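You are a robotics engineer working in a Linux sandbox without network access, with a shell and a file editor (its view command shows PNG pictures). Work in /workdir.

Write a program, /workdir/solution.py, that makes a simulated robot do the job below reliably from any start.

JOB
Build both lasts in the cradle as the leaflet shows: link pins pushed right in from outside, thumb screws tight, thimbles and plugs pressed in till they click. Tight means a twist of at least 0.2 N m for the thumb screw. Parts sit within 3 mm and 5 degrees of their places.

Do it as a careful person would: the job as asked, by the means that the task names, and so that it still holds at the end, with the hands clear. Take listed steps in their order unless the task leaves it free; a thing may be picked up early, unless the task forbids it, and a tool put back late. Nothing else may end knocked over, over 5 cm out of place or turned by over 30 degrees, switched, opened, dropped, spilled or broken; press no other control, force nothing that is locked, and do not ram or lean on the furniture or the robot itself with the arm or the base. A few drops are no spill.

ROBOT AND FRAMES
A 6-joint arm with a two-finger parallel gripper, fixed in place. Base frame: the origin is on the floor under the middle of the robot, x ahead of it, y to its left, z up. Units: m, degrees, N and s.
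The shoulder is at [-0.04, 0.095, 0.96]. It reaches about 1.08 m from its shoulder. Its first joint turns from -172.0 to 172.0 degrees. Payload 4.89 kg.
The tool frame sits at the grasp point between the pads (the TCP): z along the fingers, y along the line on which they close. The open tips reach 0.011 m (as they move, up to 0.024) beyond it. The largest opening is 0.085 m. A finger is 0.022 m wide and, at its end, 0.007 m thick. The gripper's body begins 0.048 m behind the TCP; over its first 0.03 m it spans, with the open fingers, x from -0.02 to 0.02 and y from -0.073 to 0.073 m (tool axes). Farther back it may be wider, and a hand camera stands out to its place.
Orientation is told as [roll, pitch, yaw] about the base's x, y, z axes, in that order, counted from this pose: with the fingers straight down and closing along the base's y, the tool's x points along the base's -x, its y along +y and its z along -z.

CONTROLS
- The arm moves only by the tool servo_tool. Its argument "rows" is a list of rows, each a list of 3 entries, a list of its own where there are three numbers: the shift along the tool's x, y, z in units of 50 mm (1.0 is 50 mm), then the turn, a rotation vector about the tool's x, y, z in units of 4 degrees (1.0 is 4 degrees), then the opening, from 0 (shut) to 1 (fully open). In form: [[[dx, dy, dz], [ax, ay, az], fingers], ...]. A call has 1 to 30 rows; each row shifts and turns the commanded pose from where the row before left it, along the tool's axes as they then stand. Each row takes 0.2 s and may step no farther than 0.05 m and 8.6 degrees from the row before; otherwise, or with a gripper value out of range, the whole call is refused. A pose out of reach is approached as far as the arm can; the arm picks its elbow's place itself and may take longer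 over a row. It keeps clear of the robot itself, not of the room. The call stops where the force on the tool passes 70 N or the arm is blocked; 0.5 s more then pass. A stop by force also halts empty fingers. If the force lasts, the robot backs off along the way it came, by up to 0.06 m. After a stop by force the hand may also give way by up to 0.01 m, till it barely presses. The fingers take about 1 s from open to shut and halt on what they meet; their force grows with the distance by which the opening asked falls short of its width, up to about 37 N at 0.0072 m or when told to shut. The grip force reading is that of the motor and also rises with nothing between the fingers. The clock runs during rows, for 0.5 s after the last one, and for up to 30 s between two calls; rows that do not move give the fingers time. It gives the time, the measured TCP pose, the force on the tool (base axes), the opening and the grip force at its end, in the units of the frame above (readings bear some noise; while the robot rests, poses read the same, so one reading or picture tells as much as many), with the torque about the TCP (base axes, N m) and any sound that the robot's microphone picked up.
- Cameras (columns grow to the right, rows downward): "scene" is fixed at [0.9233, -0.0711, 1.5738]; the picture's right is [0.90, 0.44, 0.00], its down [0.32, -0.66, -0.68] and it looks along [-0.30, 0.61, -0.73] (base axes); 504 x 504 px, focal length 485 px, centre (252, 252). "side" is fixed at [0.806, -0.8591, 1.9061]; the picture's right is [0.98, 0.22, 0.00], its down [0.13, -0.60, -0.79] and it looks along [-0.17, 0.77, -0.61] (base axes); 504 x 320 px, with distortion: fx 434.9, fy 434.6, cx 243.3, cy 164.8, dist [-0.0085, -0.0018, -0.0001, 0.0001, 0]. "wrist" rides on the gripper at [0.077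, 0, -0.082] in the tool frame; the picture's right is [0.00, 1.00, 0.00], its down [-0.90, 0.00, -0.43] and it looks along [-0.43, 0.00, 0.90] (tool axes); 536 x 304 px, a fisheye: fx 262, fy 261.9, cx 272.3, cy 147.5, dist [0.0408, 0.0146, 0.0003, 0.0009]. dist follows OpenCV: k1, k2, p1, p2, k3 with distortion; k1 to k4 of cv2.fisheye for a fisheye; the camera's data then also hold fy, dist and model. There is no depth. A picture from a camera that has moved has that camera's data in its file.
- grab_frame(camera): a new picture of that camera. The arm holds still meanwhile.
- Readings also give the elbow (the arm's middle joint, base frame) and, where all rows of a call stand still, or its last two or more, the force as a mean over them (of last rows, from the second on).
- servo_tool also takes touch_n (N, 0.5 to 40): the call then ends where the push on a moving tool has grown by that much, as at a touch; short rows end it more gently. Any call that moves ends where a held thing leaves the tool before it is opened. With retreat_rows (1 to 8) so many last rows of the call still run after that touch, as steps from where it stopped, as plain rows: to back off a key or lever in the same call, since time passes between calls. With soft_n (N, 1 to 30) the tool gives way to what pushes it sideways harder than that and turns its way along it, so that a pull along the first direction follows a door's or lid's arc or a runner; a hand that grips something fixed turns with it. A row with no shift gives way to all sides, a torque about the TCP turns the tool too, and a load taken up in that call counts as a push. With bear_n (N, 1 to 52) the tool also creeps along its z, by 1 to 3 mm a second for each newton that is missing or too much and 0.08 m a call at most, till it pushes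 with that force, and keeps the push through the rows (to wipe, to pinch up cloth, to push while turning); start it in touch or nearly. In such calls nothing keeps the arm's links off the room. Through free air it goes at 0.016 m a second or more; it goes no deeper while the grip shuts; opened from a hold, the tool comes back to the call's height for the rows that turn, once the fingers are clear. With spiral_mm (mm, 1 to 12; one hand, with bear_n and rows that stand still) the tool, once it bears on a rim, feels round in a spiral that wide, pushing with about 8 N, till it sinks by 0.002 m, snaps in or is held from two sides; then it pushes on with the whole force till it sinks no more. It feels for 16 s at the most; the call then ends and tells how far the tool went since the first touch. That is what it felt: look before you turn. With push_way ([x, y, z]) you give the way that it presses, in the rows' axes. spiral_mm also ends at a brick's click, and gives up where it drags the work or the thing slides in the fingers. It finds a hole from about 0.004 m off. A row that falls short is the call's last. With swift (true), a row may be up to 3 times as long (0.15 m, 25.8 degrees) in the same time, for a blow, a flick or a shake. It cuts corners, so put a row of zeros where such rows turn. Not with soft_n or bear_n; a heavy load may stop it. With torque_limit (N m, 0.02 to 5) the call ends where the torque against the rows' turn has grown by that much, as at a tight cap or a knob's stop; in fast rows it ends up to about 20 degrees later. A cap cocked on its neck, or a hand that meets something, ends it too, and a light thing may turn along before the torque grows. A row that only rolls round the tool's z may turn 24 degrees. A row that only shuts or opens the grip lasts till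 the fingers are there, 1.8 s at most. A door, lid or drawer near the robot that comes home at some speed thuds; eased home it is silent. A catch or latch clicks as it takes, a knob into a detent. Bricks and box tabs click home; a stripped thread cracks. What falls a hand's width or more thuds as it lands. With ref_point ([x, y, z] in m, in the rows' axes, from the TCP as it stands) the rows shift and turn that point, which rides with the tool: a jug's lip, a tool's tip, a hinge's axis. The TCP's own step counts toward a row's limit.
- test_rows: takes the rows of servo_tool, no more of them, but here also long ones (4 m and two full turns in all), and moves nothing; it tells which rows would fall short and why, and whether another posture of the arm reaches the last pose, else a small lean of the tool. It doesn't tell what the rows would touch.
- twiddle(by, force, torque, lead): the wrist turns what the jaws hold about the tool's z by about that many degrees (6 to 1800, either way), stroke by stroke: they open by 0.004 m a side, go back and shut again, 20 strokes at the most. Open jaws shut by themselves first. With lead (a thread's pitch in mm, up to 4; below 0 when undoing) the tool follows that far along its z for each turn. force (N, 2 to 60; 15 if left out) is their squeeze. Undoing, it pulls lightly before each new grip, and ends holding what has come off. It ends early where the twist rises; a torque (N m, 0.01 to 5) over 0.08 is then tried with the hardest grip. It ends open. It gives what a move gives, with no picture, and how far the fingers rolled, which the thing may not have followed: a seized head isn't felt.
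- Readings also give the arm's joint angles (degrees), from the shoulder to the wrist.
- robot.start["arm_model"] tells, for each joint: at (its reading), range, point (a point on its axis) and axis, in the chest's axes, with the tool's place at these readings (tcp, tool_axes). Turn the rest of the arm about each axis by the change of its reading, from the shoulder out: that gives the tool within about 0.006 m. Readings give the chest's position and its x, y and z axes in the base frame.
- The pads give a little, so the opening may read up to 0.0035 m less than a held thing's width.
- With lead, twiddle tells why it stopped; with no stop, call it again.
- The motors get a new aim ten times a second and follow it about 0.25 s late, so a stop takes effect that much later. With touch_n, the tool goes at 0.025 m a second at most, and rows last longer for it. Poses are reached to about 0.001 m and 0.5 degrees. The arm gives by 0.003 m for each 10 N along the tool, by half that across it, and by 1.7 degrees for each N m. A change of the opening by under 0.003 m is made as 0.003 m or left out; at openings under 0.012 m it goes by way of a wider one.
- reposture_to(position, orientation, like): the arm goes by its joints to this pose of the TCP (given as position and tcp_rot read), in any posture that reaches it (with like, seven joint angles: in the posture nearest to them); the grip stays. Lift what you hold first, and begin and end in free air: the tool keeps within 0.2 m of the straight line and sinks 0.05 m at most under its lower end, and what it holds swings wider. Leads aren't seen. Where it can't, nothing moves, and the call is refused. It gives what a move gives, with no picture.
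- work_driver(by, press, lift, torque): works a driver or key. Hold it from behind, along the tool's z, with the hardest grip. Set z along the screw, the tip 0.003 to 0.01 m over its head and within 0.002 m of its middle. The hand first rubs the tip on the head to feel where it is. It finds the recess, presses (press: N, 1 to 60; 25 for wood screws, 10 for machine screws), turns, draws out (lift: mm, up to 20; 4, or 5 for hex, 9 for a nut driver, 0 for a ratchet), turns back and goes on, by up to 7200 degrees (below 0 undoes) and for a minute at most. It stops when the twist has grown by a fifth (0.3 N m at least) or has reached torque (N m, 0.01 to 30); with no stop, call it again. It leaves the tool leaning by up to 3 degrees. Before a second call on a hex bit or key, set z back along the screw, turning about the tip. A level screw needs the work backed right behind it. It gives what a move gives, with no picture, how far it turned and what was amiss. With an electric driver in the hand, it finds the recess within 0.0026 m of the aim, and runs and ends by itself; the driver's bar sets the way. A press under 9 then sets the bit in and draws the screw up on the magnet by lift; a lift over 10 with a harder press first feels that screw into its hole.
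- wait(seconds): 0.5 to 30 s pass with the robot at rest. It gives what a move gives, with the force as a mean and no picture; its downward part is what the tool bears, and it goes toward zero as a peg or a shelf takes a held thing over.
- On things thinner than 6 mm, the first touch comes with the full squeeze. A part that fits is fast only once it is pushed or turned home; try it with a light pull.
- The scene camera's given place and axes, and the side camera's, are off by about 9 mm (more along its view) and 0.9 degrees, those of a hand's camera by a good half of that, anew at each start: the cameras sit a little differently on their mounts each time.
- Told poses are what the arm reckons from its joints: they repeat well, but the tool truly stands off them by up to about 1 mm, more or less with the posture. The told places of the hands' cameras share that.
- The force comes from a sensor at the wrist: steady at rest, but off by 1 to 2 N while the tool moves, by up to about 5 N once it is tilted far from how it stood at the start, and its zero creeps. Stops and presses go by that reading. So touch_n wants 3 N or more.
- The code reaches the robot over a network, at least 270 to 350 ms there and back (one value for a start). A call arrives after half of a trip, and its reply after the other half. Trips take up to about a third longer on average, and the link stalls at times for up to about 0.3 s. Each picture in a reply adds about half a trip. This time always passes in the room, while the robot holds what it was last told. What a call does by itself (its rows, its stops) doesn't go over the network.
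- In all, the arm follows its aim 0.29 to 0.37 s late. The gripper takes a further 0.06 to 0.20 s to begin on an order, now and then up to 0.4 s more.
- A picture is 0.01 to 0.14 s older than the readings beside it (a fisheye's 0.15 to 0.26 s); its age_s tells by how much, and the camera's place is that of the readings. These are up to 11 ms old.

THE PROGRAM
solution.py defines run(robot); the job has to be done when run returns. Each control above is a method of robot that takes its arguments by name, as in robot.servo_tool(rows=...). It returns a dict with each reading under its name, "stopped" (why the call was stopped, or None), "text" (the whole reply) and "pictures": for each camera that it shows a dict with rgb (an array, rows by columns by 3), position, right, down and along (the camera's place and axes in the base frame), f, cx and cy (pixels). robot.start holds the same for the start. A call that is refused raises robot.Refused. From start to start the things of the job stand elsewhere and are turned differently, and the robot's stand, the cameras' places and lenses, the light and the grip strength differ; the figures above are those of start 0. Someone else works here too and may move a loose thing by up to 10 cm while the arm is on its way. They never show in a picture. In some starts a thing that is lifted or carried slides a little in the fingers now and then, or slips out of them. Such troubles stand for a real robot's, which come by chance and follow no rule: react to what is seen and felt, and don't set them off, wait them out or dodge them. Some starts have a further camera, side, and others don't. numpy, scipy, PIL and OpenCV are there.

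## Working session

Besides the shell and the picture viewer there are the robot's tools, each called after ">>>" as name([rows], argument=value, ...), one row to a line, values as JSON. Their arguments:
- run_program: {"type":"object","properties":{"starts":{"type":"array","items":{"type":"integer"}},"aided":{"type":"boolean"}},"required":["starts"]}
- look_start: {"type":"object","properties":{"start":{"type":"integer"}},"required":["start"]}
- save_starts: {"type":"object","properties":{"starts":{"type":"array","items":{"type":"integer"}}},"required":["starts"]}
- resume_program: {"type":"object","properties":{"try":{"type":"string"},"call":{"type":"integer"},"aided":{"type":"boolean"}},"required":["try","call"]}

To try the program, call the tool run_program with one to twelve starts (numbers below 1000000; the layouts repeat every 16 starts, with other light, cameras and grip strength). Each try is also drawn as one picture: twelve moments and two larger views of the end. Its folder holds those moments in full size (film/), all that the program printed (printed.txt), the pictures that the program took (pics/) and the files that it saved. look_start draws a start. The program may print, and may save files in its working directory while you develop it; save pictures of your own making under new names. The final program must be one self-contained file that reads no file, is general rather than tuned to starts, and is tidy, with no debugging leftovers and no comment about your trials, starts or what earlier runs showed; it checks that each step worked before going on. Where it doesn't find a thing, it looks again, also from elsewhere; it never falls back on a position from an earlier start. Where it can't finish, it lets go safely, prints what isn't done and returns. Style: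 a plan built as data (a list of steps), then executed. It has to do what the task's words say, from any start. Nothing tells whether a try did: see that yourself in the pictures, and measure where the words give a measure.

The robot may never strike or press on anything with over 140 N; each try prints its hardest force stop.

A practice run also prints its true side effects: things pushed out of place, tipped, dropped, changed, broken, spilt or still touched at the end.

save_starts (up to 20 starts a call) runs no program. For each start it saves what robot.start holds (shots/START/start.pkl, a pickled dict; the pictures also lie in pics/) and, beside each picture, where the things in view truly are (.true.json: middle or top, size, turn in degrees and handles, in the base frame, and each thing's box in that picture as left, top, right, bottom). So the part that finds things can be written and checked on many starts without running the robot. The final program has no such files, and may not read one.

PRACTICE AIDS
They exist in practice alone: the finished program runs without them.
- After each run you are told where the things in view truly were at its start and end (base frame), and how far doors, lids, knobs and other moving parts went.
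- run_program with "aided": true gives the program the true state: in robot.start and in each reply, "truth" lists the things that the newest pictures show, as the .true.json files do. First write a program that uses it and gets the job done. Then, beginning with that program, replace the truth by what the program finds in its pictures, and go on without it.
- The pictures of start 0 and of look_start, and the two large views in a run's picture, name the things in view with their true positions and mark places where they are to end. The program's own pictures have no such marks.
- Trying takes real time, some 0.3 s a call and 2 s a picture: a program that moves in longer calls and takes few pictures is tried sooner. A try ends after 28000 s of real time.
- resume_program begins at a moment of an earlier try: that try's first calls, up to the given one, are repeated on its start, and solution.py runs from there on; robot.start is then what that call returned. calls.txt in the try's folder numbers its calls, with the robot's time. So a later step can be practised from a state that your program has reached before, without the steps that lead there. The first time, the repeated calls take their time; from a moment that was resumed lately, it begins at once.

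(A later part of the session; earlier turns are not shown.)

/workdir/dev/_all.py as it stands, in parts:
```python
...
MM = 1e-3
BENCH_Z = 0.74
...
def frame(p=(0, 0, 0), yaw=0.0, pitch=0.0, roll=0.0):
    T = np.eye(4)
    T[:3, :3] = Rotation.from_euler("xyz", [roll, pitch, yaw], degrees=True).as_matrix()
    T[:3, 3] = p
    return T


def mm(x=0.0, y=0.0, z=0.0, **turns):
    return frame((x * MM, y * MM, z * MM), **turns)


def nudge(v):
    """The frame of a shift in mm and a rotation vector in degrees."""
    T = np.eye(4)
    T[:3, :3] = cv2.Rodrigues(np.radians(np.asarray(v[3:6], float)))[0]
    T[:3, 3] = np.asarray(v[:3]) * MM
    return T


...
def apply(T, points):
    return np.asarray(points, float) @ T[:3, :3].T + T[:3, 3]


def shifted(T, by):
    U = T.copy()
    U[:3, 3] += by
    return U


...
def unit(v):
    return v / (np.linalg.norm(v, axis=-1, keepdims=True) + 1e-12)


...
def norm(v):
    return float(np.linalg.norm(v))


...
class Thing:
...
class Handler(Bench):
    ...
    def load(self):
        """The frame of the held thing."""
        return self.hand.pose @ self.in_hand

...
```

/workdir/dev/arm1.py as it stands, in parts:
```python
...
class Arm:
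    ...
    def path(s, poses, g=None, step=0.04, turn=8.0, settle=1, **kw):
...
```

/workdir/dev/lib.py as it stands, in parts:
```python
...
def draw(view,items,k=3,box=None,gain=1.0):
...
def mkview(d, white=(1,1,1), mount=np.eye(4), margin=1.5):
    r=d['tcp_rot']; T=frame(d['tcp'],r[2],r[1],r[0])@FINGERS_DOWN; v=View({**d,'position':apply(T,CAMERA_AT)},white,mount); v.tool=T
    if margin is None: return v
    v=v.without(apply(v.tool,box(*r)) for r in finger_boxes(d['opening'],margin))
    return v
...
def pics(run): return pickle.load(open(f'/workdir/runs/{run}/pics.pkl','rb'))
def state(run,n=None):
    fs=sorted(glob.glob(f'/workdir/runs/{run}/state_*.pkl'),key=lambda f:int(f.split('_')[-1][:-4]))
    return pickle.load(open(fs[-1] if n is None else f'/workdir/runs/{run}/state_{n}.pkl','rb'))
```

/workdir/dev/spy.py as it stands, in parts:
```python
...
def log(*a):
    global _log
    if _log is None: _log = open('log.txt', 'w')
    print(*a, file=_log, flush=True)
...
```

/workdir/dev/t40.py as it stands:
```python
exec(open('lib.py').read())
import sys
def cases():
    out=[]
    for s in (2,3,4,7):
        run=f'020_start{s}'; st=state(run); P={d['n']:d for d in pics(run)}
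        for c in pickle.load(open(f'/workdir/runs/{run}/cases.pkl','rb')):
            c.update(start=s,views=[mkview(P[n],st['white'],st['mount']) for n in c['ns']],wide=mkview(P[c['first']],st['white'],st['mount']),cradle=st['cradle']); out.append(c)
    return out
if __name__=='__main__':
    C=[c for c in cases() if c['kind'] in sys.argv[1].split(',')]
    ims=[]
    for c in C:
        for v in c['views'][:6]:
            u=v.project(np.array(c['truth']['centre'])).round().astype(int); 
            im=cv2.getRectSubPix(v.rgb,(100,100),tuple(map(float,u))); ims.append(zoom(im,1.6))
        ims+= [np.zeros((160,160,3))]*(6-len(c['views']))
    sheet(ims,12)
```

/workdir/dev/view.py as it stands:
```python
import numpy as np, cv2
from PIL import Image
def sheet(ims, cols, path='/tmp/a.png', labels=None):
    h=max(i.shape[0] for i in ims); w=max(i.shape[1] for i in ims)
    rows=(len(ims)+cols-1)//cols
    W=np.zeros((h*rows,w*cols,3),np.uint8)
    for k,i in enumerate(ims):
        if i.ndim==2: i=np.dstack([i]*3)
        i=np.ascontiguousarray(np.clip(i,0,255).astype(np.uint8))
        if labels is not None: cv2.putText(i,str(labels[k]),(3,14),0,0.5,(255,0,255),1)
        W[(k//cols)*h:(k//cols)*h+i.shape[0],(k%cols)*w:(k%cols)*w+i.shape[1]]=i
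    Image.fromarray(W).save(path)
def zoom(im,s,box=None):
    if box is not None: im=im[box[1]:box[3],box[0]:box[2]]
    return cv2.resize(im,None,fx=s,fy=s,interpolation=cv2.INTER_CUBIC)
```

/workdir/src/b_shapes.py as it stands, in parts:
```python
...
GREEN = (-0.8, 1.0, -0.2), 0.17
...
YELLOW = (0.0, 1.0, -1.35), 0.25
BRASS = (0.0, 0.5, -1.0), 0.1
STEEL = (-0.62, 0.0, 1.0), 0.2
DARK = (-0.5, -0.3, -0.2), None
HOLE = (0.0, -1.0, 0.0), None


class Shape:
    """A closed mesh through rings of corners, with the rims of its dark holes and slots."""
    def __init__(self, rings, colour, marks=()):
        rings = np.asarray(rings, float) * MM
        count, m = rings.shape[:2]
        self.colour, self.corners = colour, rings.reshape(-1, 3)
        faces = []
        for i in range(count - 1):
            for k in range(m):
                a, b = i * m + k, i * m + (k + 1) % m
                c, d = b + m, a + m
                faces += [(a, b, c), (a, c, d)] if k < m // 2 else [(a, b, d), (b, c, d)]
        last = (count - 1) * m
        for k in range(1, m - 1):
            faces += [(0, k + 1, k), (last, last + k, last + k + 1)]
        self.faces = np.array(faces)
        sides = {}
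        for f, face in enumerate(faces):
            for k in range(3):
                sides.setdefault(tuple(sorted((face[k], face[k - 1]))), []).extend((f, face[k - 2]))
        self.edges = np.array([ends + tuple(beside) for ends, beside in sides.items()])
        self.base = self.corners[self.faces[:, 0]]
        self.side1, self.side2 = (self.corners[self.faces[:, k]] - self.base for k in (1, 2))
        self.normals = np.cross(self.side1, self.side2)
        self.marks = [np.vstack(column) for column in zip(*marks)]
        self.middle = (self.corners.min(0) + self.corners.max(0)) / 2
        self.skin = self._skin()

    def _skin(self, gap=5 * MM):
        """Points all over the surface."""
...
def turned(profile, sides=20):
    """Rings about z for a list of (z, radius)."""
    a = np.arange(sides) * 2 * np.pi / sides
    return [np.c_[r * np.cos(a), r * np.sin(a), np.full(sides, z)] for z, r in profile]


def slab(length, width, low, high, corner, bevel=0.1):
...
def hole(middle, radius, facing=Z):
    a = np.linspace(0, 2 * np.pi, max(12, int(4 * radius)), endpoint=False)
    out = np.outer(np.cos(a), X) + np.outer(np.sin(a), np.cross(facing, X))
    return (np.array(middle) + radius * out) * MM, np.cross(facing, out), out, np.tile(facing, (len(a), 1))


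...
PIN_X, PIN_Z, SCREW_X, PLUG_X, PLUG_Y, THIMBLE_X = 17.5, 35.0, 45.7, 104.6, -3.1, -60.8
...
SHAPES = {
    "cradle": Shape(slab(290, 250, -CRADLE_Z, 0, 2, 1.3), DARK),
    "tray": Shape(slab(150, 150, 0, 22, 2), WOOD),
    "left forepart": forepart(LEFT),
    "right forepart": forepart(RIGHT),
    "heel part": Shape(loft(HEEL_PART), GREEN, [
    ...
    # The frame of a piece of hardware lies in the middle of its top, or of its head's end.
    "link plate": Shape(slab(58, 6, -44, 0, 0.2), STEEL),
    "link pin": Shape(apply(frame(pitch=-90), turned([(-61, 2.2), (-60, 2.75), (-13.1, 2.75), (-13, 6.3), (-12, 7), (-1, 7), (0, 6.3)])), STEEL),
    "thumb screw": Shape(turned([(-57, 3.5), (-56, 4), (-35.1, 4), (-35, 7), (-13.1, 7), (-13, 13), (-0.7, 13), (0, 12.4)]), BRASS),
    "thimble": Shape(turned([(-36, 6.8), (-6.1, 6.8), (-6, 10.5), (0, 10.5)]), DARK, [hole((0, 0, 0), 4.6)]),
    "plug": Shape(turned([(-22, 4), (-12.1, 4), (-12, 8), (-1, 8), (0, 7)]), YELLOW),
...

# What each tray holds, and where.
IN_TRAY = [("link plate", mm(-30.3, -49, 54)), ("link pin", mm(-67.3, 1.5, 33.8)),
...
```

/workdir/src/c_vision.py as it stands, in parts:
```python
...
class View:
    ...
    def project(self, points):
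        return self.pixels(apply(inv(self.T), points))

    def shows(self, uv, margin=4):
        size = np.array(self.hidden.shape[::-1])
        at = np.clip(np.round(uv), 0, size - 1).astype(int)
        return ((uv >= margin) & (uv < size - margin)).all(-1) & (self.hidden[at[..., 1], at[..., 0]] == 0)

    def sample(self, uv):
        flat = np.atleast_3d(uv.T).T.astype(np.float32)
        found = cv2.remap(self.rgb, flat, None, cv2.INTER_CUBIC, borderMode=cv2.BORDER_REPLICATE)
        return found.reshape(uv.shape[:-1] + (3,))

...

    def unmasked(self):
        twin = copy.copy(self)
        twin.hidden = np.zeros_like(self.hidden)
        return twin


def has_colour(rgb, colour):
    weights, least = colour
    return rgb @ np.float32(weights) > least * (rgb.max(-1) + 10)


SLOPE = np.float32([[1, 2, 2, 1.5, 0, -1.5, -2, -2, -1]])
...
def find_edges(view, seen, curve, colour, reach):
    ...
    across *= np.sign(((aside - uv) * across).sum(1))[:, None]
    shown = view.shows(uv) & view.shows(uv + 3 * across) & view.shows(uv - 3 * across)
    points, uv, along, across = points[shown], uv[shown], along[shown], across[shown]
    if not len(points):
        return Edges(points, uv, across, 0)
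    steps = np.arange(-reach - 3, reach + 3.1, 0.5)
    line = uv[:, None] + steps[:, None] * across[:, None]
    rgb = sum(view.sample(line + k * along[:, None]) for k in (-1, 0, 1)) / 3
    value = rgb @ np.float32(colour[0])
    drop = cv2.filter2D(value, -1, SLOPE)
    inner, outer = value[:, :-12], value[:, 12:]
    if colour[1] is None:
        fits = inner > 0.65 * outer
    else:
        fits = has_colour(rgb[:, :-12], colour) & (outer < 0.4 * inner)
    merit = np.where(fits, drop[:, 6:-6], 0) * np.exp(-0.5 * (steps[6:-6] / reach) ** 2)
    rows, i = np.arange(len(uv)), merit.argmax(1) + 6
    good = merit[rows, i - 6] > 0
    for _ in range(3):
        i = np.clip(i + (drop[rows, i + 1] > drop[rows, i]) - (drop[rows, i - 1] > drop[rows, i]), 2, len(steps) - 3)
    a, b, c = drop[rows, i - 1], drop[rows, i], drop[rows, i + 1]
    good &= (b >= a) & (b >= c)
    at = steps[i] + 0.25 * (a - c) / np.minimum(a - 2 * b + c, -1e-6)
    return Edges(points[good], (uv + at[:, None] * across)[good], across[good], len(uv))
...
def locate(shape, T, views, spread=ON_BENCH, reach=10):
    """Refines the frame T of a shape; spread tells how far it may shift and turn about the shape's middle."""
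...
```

View /tmp/a.png

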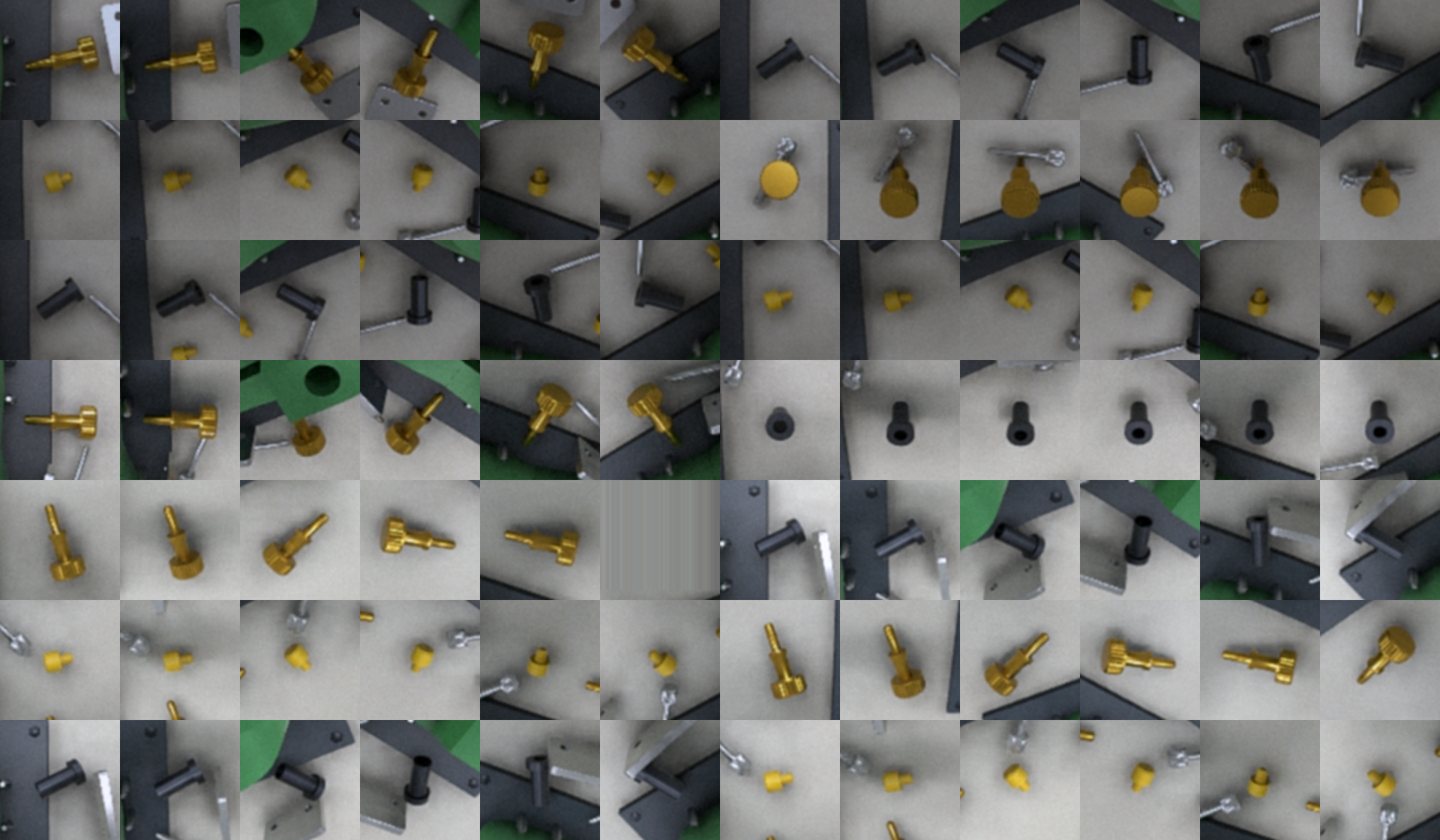

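```bash
cd /workdir; python - <<'E'
s=open('src/b_shapes.py').read()
s=s.replace('''STEEL = (-0.62, 0.0, 1.0), 0.2
DARK = (-0.5, -0.3, -0.2), None
HOLE = (0.0, -1.0, 0.0), None
''','''DARK = (-0.5, -0.3, -0.2), None
HOLE = (0.0, -1.0, 0.0), None
STEEL = None, None  # mirrors what is round it, so any edge may be its own
''')
s=s.replace('''        self.colour, self.corners = colour, rings.reshape(-1, 3)
''','''        self.colour, self.corners, self.ring = colour, rings.reshape(-1, 3), m
''')
s=s.replace('''        self.skin = self._skin()
''','''        self.radius = np.linalg.norm(self.corners - self.middle, axis=1).max()
        self.skin = self._skin()
''')
s=s.replace('''    "link plate": Shape(slab(58, 6, -44, 0, 0.2), STEEL),
''','''    "link plate": Shape(apply(frame((0, 0, -22), roll=90), slab(58, 44, -3, 3, 1.8)), STEEL,
                        [hole((x, y, -31), 3.0, Y * np.sign(y)) for x in (-PIN_X, PIN_X) for y in (-3, 3)]),
''')
s=s.replace('''(0, 10.5)]), DARK, [hole((0, 0, 0), 4.6)]),''','''(0, 10.5)]), STEEL),
    "peg": Shape(turned([(0, 4), (16, 4), (20, 2)], 8), STEEL),''')
s=s.replace('''# What each tray holds''','''PEGS = [(-93, 28), (-93, -28), (-93, 93), (-93, -93), (-61, 27.5), (-61, -27.5), (-61, 93.3), (-61, -93.3),
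        (12.6, 21), (12.6, -21), (12.6, 99.2), (12.6, -99.2), (83, 16.6), (83, -16.6), (82.6, 96.8), (82.6, -96.8),
        (-128, 56.4), (-127.6, -64)]

# What each tray holds''')
open('src/b_shapes.py','w').write(s)
s=open('src/c_vision.py').read()
s=s.replace('''    def unmasked(self):''','''    def silhouette(self, shape, T):
        rings = np.round(16 * self.project(apply(T, shape.corners))).astype(np.int32).reshape(-1, shape.ring, 2)
        mask = np.zeros_like(self.hidden)
        for k in range(len(rings) - 1):
            cv2.fillConvexPoly(mask, cv2.convexHull(rings[k:k + 2].reshape(-1, 2)), 1, shift=4)
        return mask

    def close_up(self, point, cell, half):
        """The part of the view round a point, as a plain camera that is aimed at it would show it."""
        twin, way = copy.copy(self), point - self.T[:3, 3]
        right = unit(np.cross(self.T[:3, 1], way))
        twin.T = frame(self.T[:3, 3])
        twin.T[:3, :3] = np.array([right, np.cross(unit(way), right), unit(way)]).T
        twin.fisheye, twin.dist, twin.focal, twin.centre = False, np.zeros(5), norm(way) / cell, half
        gx, gy = np.meshgrid(*[np.arange(-half, half + 1) * cell] * 2)
        uv = self.project(apply(twin.T, np.dstack([gx, gy, np.full(gx.shape, norm(way))])))
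        twin.rgb, twin.hidden = self.sample(uv), np.uint8(~self.shows(uv, 1))
        return twin

    def unmasked(self):''')
s=s.replace('''    value = rgb @ np.float32(colour[0])
    drop = cv2.filter2D(value, -1, SLOPE)
    inner, outer = value[:, :-12], value[:, 12:]
    if colour[1] is None:
        fits = inner > 0.65 * outer
    else:
        fits = has_colour(rgb[:, :-12], colour) & (outer < 0.4 * inner)
''','''    if colour is STEEL:
        drop = np.linalg.norm(cv2.filter2D(np.log(np.abs(rgb) + 12), -1, SLOPE), axis=-1)
        fits = drop[:, 6:-6] > 0.5
    else:
        value = rgb @ np.float32(colour[0])
        drop, inner, outer = cv2.filter2D(value, -1, SLOPE), value[:, :-12], value[:, 12:]
        fits = inner > 0.65 * outer if colour[1] is None else has_colour(rgb[:, :-12], colour) & (outer < 0.4 * inner)
''')
s+='''def contours(image, faint):
    """For each pixel, how clear an edge it lies on, as a vector at twice the edge's angle."""
    gx, gy = (np.atleast_3d(cv2.Sobel(cv2.GaussianBlur(image, (0, 0), 0.7), -1, *order, scale=0.125)) for order in ((1, 0), (0, 1)))
    xx, yy, xy = (gx * gx).sum(-1), (gy * gy).sum(-1), (gx * gy).sum(-1)
    return np.dstack([xx - yy, 2 * xy]) / (xx + yy + faint ** 2)[..., None]


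def unexplained(view, colour, things):
    """What the known things do not account for in a view: two maps of edges, and one of a colour."""
    edges = contours(np.log(np.abs(view.rgb) + 12), 0.06)
    edges[has_colour(cv2.blur(view.rgb, (2, 2)), GREEN) & (colour is STEEL)] = 0
    tint = np.zeros(view.hidden.shape, np.float32) if colour is STEEL else 2 * np.float32(has_colour(view.rgb, colour)) - 1
    for thing in things:
        mask = view.silhouette(thing.shape, thing.T)
        wide = cv2.dilate(mask, np.ones((3, 3))) > 0
        if thing.kind in ("cradle", "tray"):
            edges[wide & (cv2.erode(mask, np.ones((3, 3))) == 0)] *= 0.3
        else:
            edges[wide & (thing.shape.colour is not GREEN or colour is GREEN)] *= 0.3
            tint[wide & ((tint < 0) | (thing.shape.colour in ((YELLOW, BRASS) if colour is not GREEN else (GREEN,))))] = 0
    return np.dstack([edges, tint]) * (cv2.dilate(view.hidden, np.ones((5, 5))) == 0)[..., None]


def attitudes(kind):
    """Turns of a shape, evenly spread, that differ in its looks."""
    count, rolls, axis = {"link plate": (280, range(0, 180, 12), Y), "link pin": (500, [0], X)}.get(
        kind, (110, range(0, 360, 20), Z) if SHAPES[kind].colour is GREEN else (400, [0], Z))
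    upright = nudge(np.r_[0, 0, 0, 90 * np.cross(axis, Z)])
    return [frame(yaw=137.508 * k, pitch=math.degrees(math.acos(1 - (2 * k + 1) / count))) @ frame(yaw=roll) @ upright
            for k in range(count // 2 if kind == "link plate" else count) for roll in rolls]


def lying_fits(kind, point, views, things):
    """The likeliest frames of a shape that lies near a point in any attitude."""
    shape = SHAPES[kind]
    cell = max(shape.radius / 22, 0.8 * MM)
    half, slack = 24, int(max(0.6 * shape.radius, 0.018) / cell)
    steps = np.arange(-slack, slack + 1) * cell
    places = point + np.stack(np.meshgrid(steps, steps, steps), -1).reshape(-1, 3)
    places = places[np.linalg.norm(places - point, axis=1) < slack * cell]
    sights = []
    for view in views:
        wide, small = view.close_up(point, cell, half + slack + 3), view.close_up(point, cell, half)
        column, row = np.round(wide.project(places) - half).astype(int).T
        sights.append((small, np.float32(unexplained(wide, shape.colour, things)), row * (2 * slack + 7) + column))
    found = []
    for turn in attitudes(kind):
        T = frame(point) @ turn @ frame(-shape.middle)
        scores = 0
        for small, signs, at in sights:
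            mask = np.float32(small.silhouette(shape, T))
            rim = contours(mask, 0.2)
            pattern = np.dstack([rim / np.hypot(*rim.T).sum(), mask / mask.sum()])
            scores = scores + cv2.matchTemplate(signs, pattern, cv2.TM_CCORR).ravel()[at] / len(sights)
        scores[places[:, 2] - point[2] + apply(T, shape.corners)[:, 2].min() < BENCH_Z - 3 * cell] = -1
        found.append((scores.max(), shifted(T, places[scores.argmax()] - point)))
    return sorted(found, key=lambda pair: -pair[0])


'''
open('src/c_vision.py','w').write(s)
E
cd dev; cat > t41.py <<'E'
exec(open('t40.py').read().split("if __name__")[0])
C=cases(); rng=np.random.default_rng(0)
sel=[int(a) for a in sys.argv[1:]] or range(len(C)); ims=[]
for i in sel:
    c=C[i]; kind=c['kind']; sh=SHAPES[kind]; tc=np.array(c['truth']['centre'])
    things=[Thing(k,T,built=bl) for k,T,bl in c['things']]+[Thing('peg',c['cradle']@mm(x,y)) for x,y in PEGS]
    p=tc+rng.uniform(-1,1,3)*max(0.008,0.25*sh.radius)
    t0=time.time(); F=lying_fits(kind,p,c['views'],things); t1=time.time()
    R=[]
    for sc,T in F[:3]:
        r=locate(sh,T,c['views'],(4,4,4,10,10,10),4 if sh.colour is not GREEN else 10); R.append(r)
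    r=max(R,key=lambda r:r.support)
    print(i,kind,c['start'],f'{t1-t0:.1f}s {time.time()-t1:.1f}s',np.round([f[0] for f in F[:2]],2),'coarse',((apply(F[0][1],sh.middle)-tc)*1000).round(0),'fine',((apply(r.T,sh.middle)-tc)*1000).round(1),np.round([q.support for q in R],2),f'e={r.error:.2f}','tilt',round(np.degrees(np.arccos((r.T[:3,0 if kind=='link pin' else 2]@Z)*(-1 if kind=='link pin' else 1)))),c['truth']['tilt'],flush=True)
E
python t41.py 0 1 2 3 4 10
```

```text
0 link plate 2 25.0s 0.1s [0.44 0.41] coarse [ 1. -1. -2.] fine [ 0.2 -0.5 -0.2] [0.69 0.53 0.54] e=0.50 tilt 180 0
1 link pin 2 6.4s 0.1s [0.38 0.38] coarse [ 1.  5. -2.] fine [ 1.2  2.3 -1.4] [0.56 0.6  0.7 ] e=0.76 tilt 79 85
2 thumb screw 2 5.0s 0.1s [0.52 0.49] coarse [ 0. -1.  1.] fine [-0.2  0.   0.3] [0.69 0.68 0.66] e=0.65 tilt 89 89
3 thimble 2 5.5s 0.1s [0.74 0.73] coarse [ 0.  0. -1.] fine [ 0.6  0.1 -0.6] [0.96 0.97 0.96] e=0.38 tilt 86 85
4 plug 2 5.7s 0.1s [1.07 1.07] coarse [ 0. -0. -0.] fine [ 0.6 -0.8 -0.1] [0.9  0.86 0.81] e=0.61 tilt 87 90
10 cone block 2 24.4s 0.4s [1.27 1.21] coarse [ 1. -0.  4.] fine [ 0.  -0.8  0.7] [0.94 0.94 0.94] e=0.43 tilt 114 114
```

```bash
cd /workdir/dev; cat > t41.py <<'E'
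exec(open('t40.py').read().split("if __name__")[0])
C=cases(); rng=np.random.default_rng(0)
sel=[int(a) for a in sys.argv[1:]] or range(len(C)); ims=[]
import os
cache=pickle.load(open('/tmp/F.pkl','rb')) if os.path.exists('/tmp/F.pkl') else {}
for i in sel:
    c=C[i]; kind=c['kind']; sh=SHAPES[kind]; tc=np.array(c['truth']['centre'])
    things=[Thing(k,T,built=bl) for k,T,bl in c['things']]+[Thing('peg',c['cradle']@mm(x,y)) for x,y in PEGS]
    p=tc+rng.uniform(-1,1,3)*max(0.008,0.25*sh.radius)
    t0=time.time(); F=cache.get(i) or lying_fits(kind,p,c['views'],things)[:30]; t1=time.time(); cache[i]=F; pickle.dump(cache,open('/tmp/F.pkl','wb'))
    R=[]
    for sc,T in F[:4]:
      for U in ([T,T@mm(0,0,-44,roll=180)] if kind=='link plate' else [T]):
        r=locate(sh,U,c['views'],(4,4,4,10,10,10),4 if sh.colour is not GREEN else 10); R.append(r)
    r=max(R,key=lambda r:r.support)
    print(i,kind,c['start'],f'{t1-t0:.0f}s',np.round(F[0][0],2),'coarse',((apply(F[0][1],sh.middle)-tc)*1000).round(0),'fine',((apply(r.T,sh.middle)-tc)*1000).round(1),np.round([q.support for q in R],2),f'e={r.error:.2f}','tilt',round(np.degrees(np.arccos((r.T[:3,0 if kind=='link pin' else 2]@Z)*(-1 if kind=='link pin' else 1)))),c['truth']['tilt'],flush=True)
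    for v in c['views'][:6]:
        u=v.project(tc).round().astype(int); h=40
        ims.append(draw(v,[(sh,r.T)],3,(max(0,u[0]-h),max(0,u[1]-h),u[0]+h,u[1]+h),1.3))
sheet(ims,6)
E
python t41.py 0 5 1 6
```

```text
0 link plate 2 26s 0.44 coarse [ 1. -1. -2.] fine [ 0.2 -0.5 -0.2] [0.69 0.74 0.53 0.62 0.54 0.55 0.54 0.55] e=0.51 tilt 0 0
5 link plate 2 22s 0.55 coarse [ 1.  1. -2.] fine [ 0.7 -0.9  0. ] [0.8  0.58 0.56 0.79 0.56 0.79 0.83 0.59] e=0.60 tilt 93 90
1 link pin 2 6s 0.39 coarse [ 0.  5. -1.] fine [ 1.1  2.4 -1.4] [0.6  0.58 0.71 0.69] e=0.75 tilt 80 85
6 link pin 2 6s 0.43 coarse [-2.  4. -2.] fine [1.1 0.3 0.1] [0.51 0.64 0.68 0.52] e=0.78 tilt 87 85
```

View /tmp/a.png

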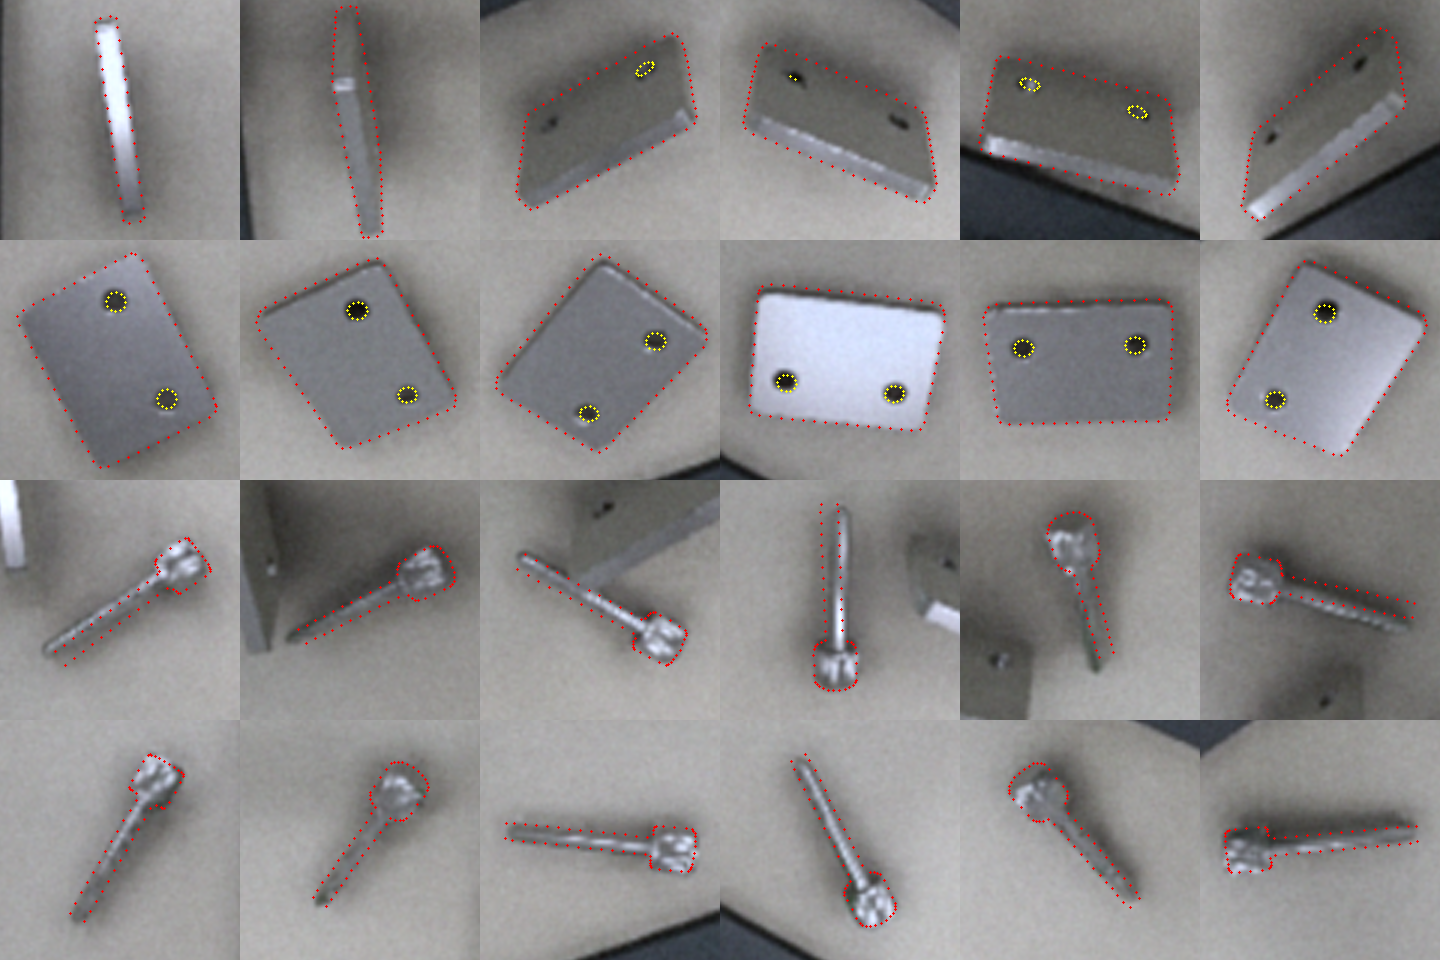

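```bash
cd /workdir/dev; grep -h "HELD link pin" ../runs/018_start*/log.txt | awk '{print}' | grep SLID | head -20; grep -H "HELD" ../runs/018_start*/log.txt | grep SLID | grep -v "pin\|part\|cone" | cut -c9-; cat > t42.py <<'E'
exec(open('lib.py').read())
ims=[]
for s in (2,9):
    run=f'018_start{s}'; st=state(run); P=[d for d in pics(run) if d.get('held')=='link pin' and d['who'] in ('take','build_in')]
    for d in P[:8]:
        v=mkview(d,st['white'],st['mount'])
        ims.append(draw(v,[(SHAPES['link pin'],v.tool@d['in_hand'])],2,(222,120,322,304)))
sheet(ims,8)
E
python t42.py
```

```text
018_start12/log.txt:  HELD plug [312] truth-belief in tool [-209.3  477.5  -25.8] tilt 0 SLID
018_start12/log.txt:  HELD plug [315] truth-belief in tool [ -2.3 112.8  22.6] tilt 0 SLID
018_start12/log.txt:  HELD plug [320] truth-belief in tool [ -2.3 112.7   2.4] tilt 0 SLID
018_start12/log.txt:  HELD thimble [350] truth-belief in tool [-47.6 464.  -67.8] tilt 0 SLID
018_start12/log.txt:  HELD thimble [353] truth-belief in tool [ -0.7 120.5  39.7] tilt 0 SLID
018_start12/log.txt:  HELD thimble [356] truth-belief in tool [ -1.2 120.3   3.8] tilt 0 SLID
018_start13/log.txt:  HELD plug [303] truth-belief in tool [-54.1 522.7 -25.4] tilt 0 SLID
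018_start13/log.txt:  HELD plug [306] truth-belief in tool [ -4.2 112.5  22.1] tilt 0 SLID
018_start13/log.txt:  HELD plug [311] truth-belief in tool [ -5.6 112.    2. ] tilt 0 SLID
018_start13/log.txt:  HELD thimble [343] truth-belief in tool [112.4 441.4 -64.3] tilt 0 SLID
018_start13/log.txt:  HELD thimble [346] truth-belief in tool [  0.2 119.   41.6] tilt 0 SLID
018_start13/log.txt:  HELD thimble [349] truth-belief in tool [ -2.5 119.9   4.8] tilt 0 SLID
018_start2/log.txt:  HELD plug [365] truth-belief in tool [-107.1  486.   -22.7] tilt 0 SLID
018_start2/log.txt:  HELD plug [368] truth-belief in tool [ -3.9 112.6  21.4] tilt 0 SLID
018_start2/log.txt:  HELD plug [371] truth-belief in tool [ -1.5 112.4   1.7] tilt 0 SLID
018_start2/log.txt:  HELD thimble [404] truth-belief in tool [ 60.4 439.7 -64.7] tilt 0 SLID
018_start2/log.txt:  HELD thimble [407] truth-belief in tool [ -1.1 119.5  41.6] tilt 0 SLID
018_start2/log.txt:  HELD thimble [410] truth-belief in tool [ -1.3 119.3   4.9] tilt 0 SLID
018_start3/log.txt:  HELD plug [381] truth-belief in tool [-283.4  394.   -23.8] tilt 0 SLID
018_start3/log.txt:  HELD plug [384] truth-belief in tool [ -0.3 113.1  22.4] tilt 0 SLID
018_start3/log.txt:  HELD plug [389] truth-belief in tool [ -0.6 112.2   2.1] tilt 0 SLID
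018_start3/log.txt:  HELD thimble [422] truth-belief in tool [-129.3  408.9  -63.9] tilt 0 SLID
018_start3/log.txt:  HELD thimble [425] truth-belief in tool [  1.6 118.6  40.7] tilt 0 SLID
018_start3/log.txt:  HELD thimble [430] truth-belief in tool [  0.9 120.2   4.4] tilt 0 SLID
018_start4/log.txt:  HELD plug [331] truth-belief in tool [ 13.  519.3 -21.7] tilt 0 SLID
018_start4/log.txt:  HELD plug [334] truth-belief in tool [ -1.4 114.1  23.4] tilt 0 SLID
018_start4/log.txt:  HELD plug [337] truth-belief in tool [ -1.1 114.2   3.2] tilt 0 SLID
018_start4/log.txt:  HELD thimble [368] truth-belief in tool [171.9 418.3 -65.4] tilt 0 SLID
018_start4/log.txt:  HELD thimble [371] truth-belief in tool [ -1.  120.1  41. ] tilt 0 SLID
018_start4/log.txt:  HELD thimble [374] truth-belief in tool [ -2.  120.2   4.9] tilt 0 SLID
018_start7/log.txt:  HELD plug [343] truth-belief in tool [-196.9  368.3  -25.6] tilt 0 SLID
018_start7/log.txt:  HELD plug [346] truth-belief in tool [ -0.2 114.1  20.5] tilt 0 SLID
018_start7/log.txt:  HELD plug [351] truth-belief in tool [ -0.5 114.1   8.1] tilt 0 SLID
018_start7/log.txt:  HELD plug [355] truth-belief in tool [ -1.9 112.9   1.2] tilt 0 SLID
018_start7/log.txt:  HELD thimble [389] truth-belief in tool [-34.6 349.  -67.1] tilt 0 SLID
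018_start7/log.txt:  HELD thimble [392] truth-belief in tool [ -1.8 120.4  39.8] tilt 0 SLID
018_start7/log.txt:  HELD thimble [395] truth-belief in tool [ -1.7 119.4   3.4] tilt 0 SLID
018_start9/log.txt:  HELD plug [387] truth-belief in tool [-190.4  467.8  -24.4] tilt 0 SLID
018_start9/log.txt:  HELD plug [390] truth-belief in tool [  1.3 114.8  20.9] tilt 0 SLID
018_start9/log.txt:  HELD plug [393] truth-belief in tool [  1.7 113.9   1.2] tilt 0 SLID
018_start9/log.txt:  HELD thimble [425] truth-belief in tool [-24.4 433.4 -65.2] tilt 0 SLID
018_start9/log.txt:  HELD thimble [428] truth-belief in tool [  0.1 120.7  40.7] tilt 0 SLID
018_start9/log.txt:  HELD thimble [432] truth-belief in tool [ -0.7 120.7   4.7] tilt 0 SLID
```

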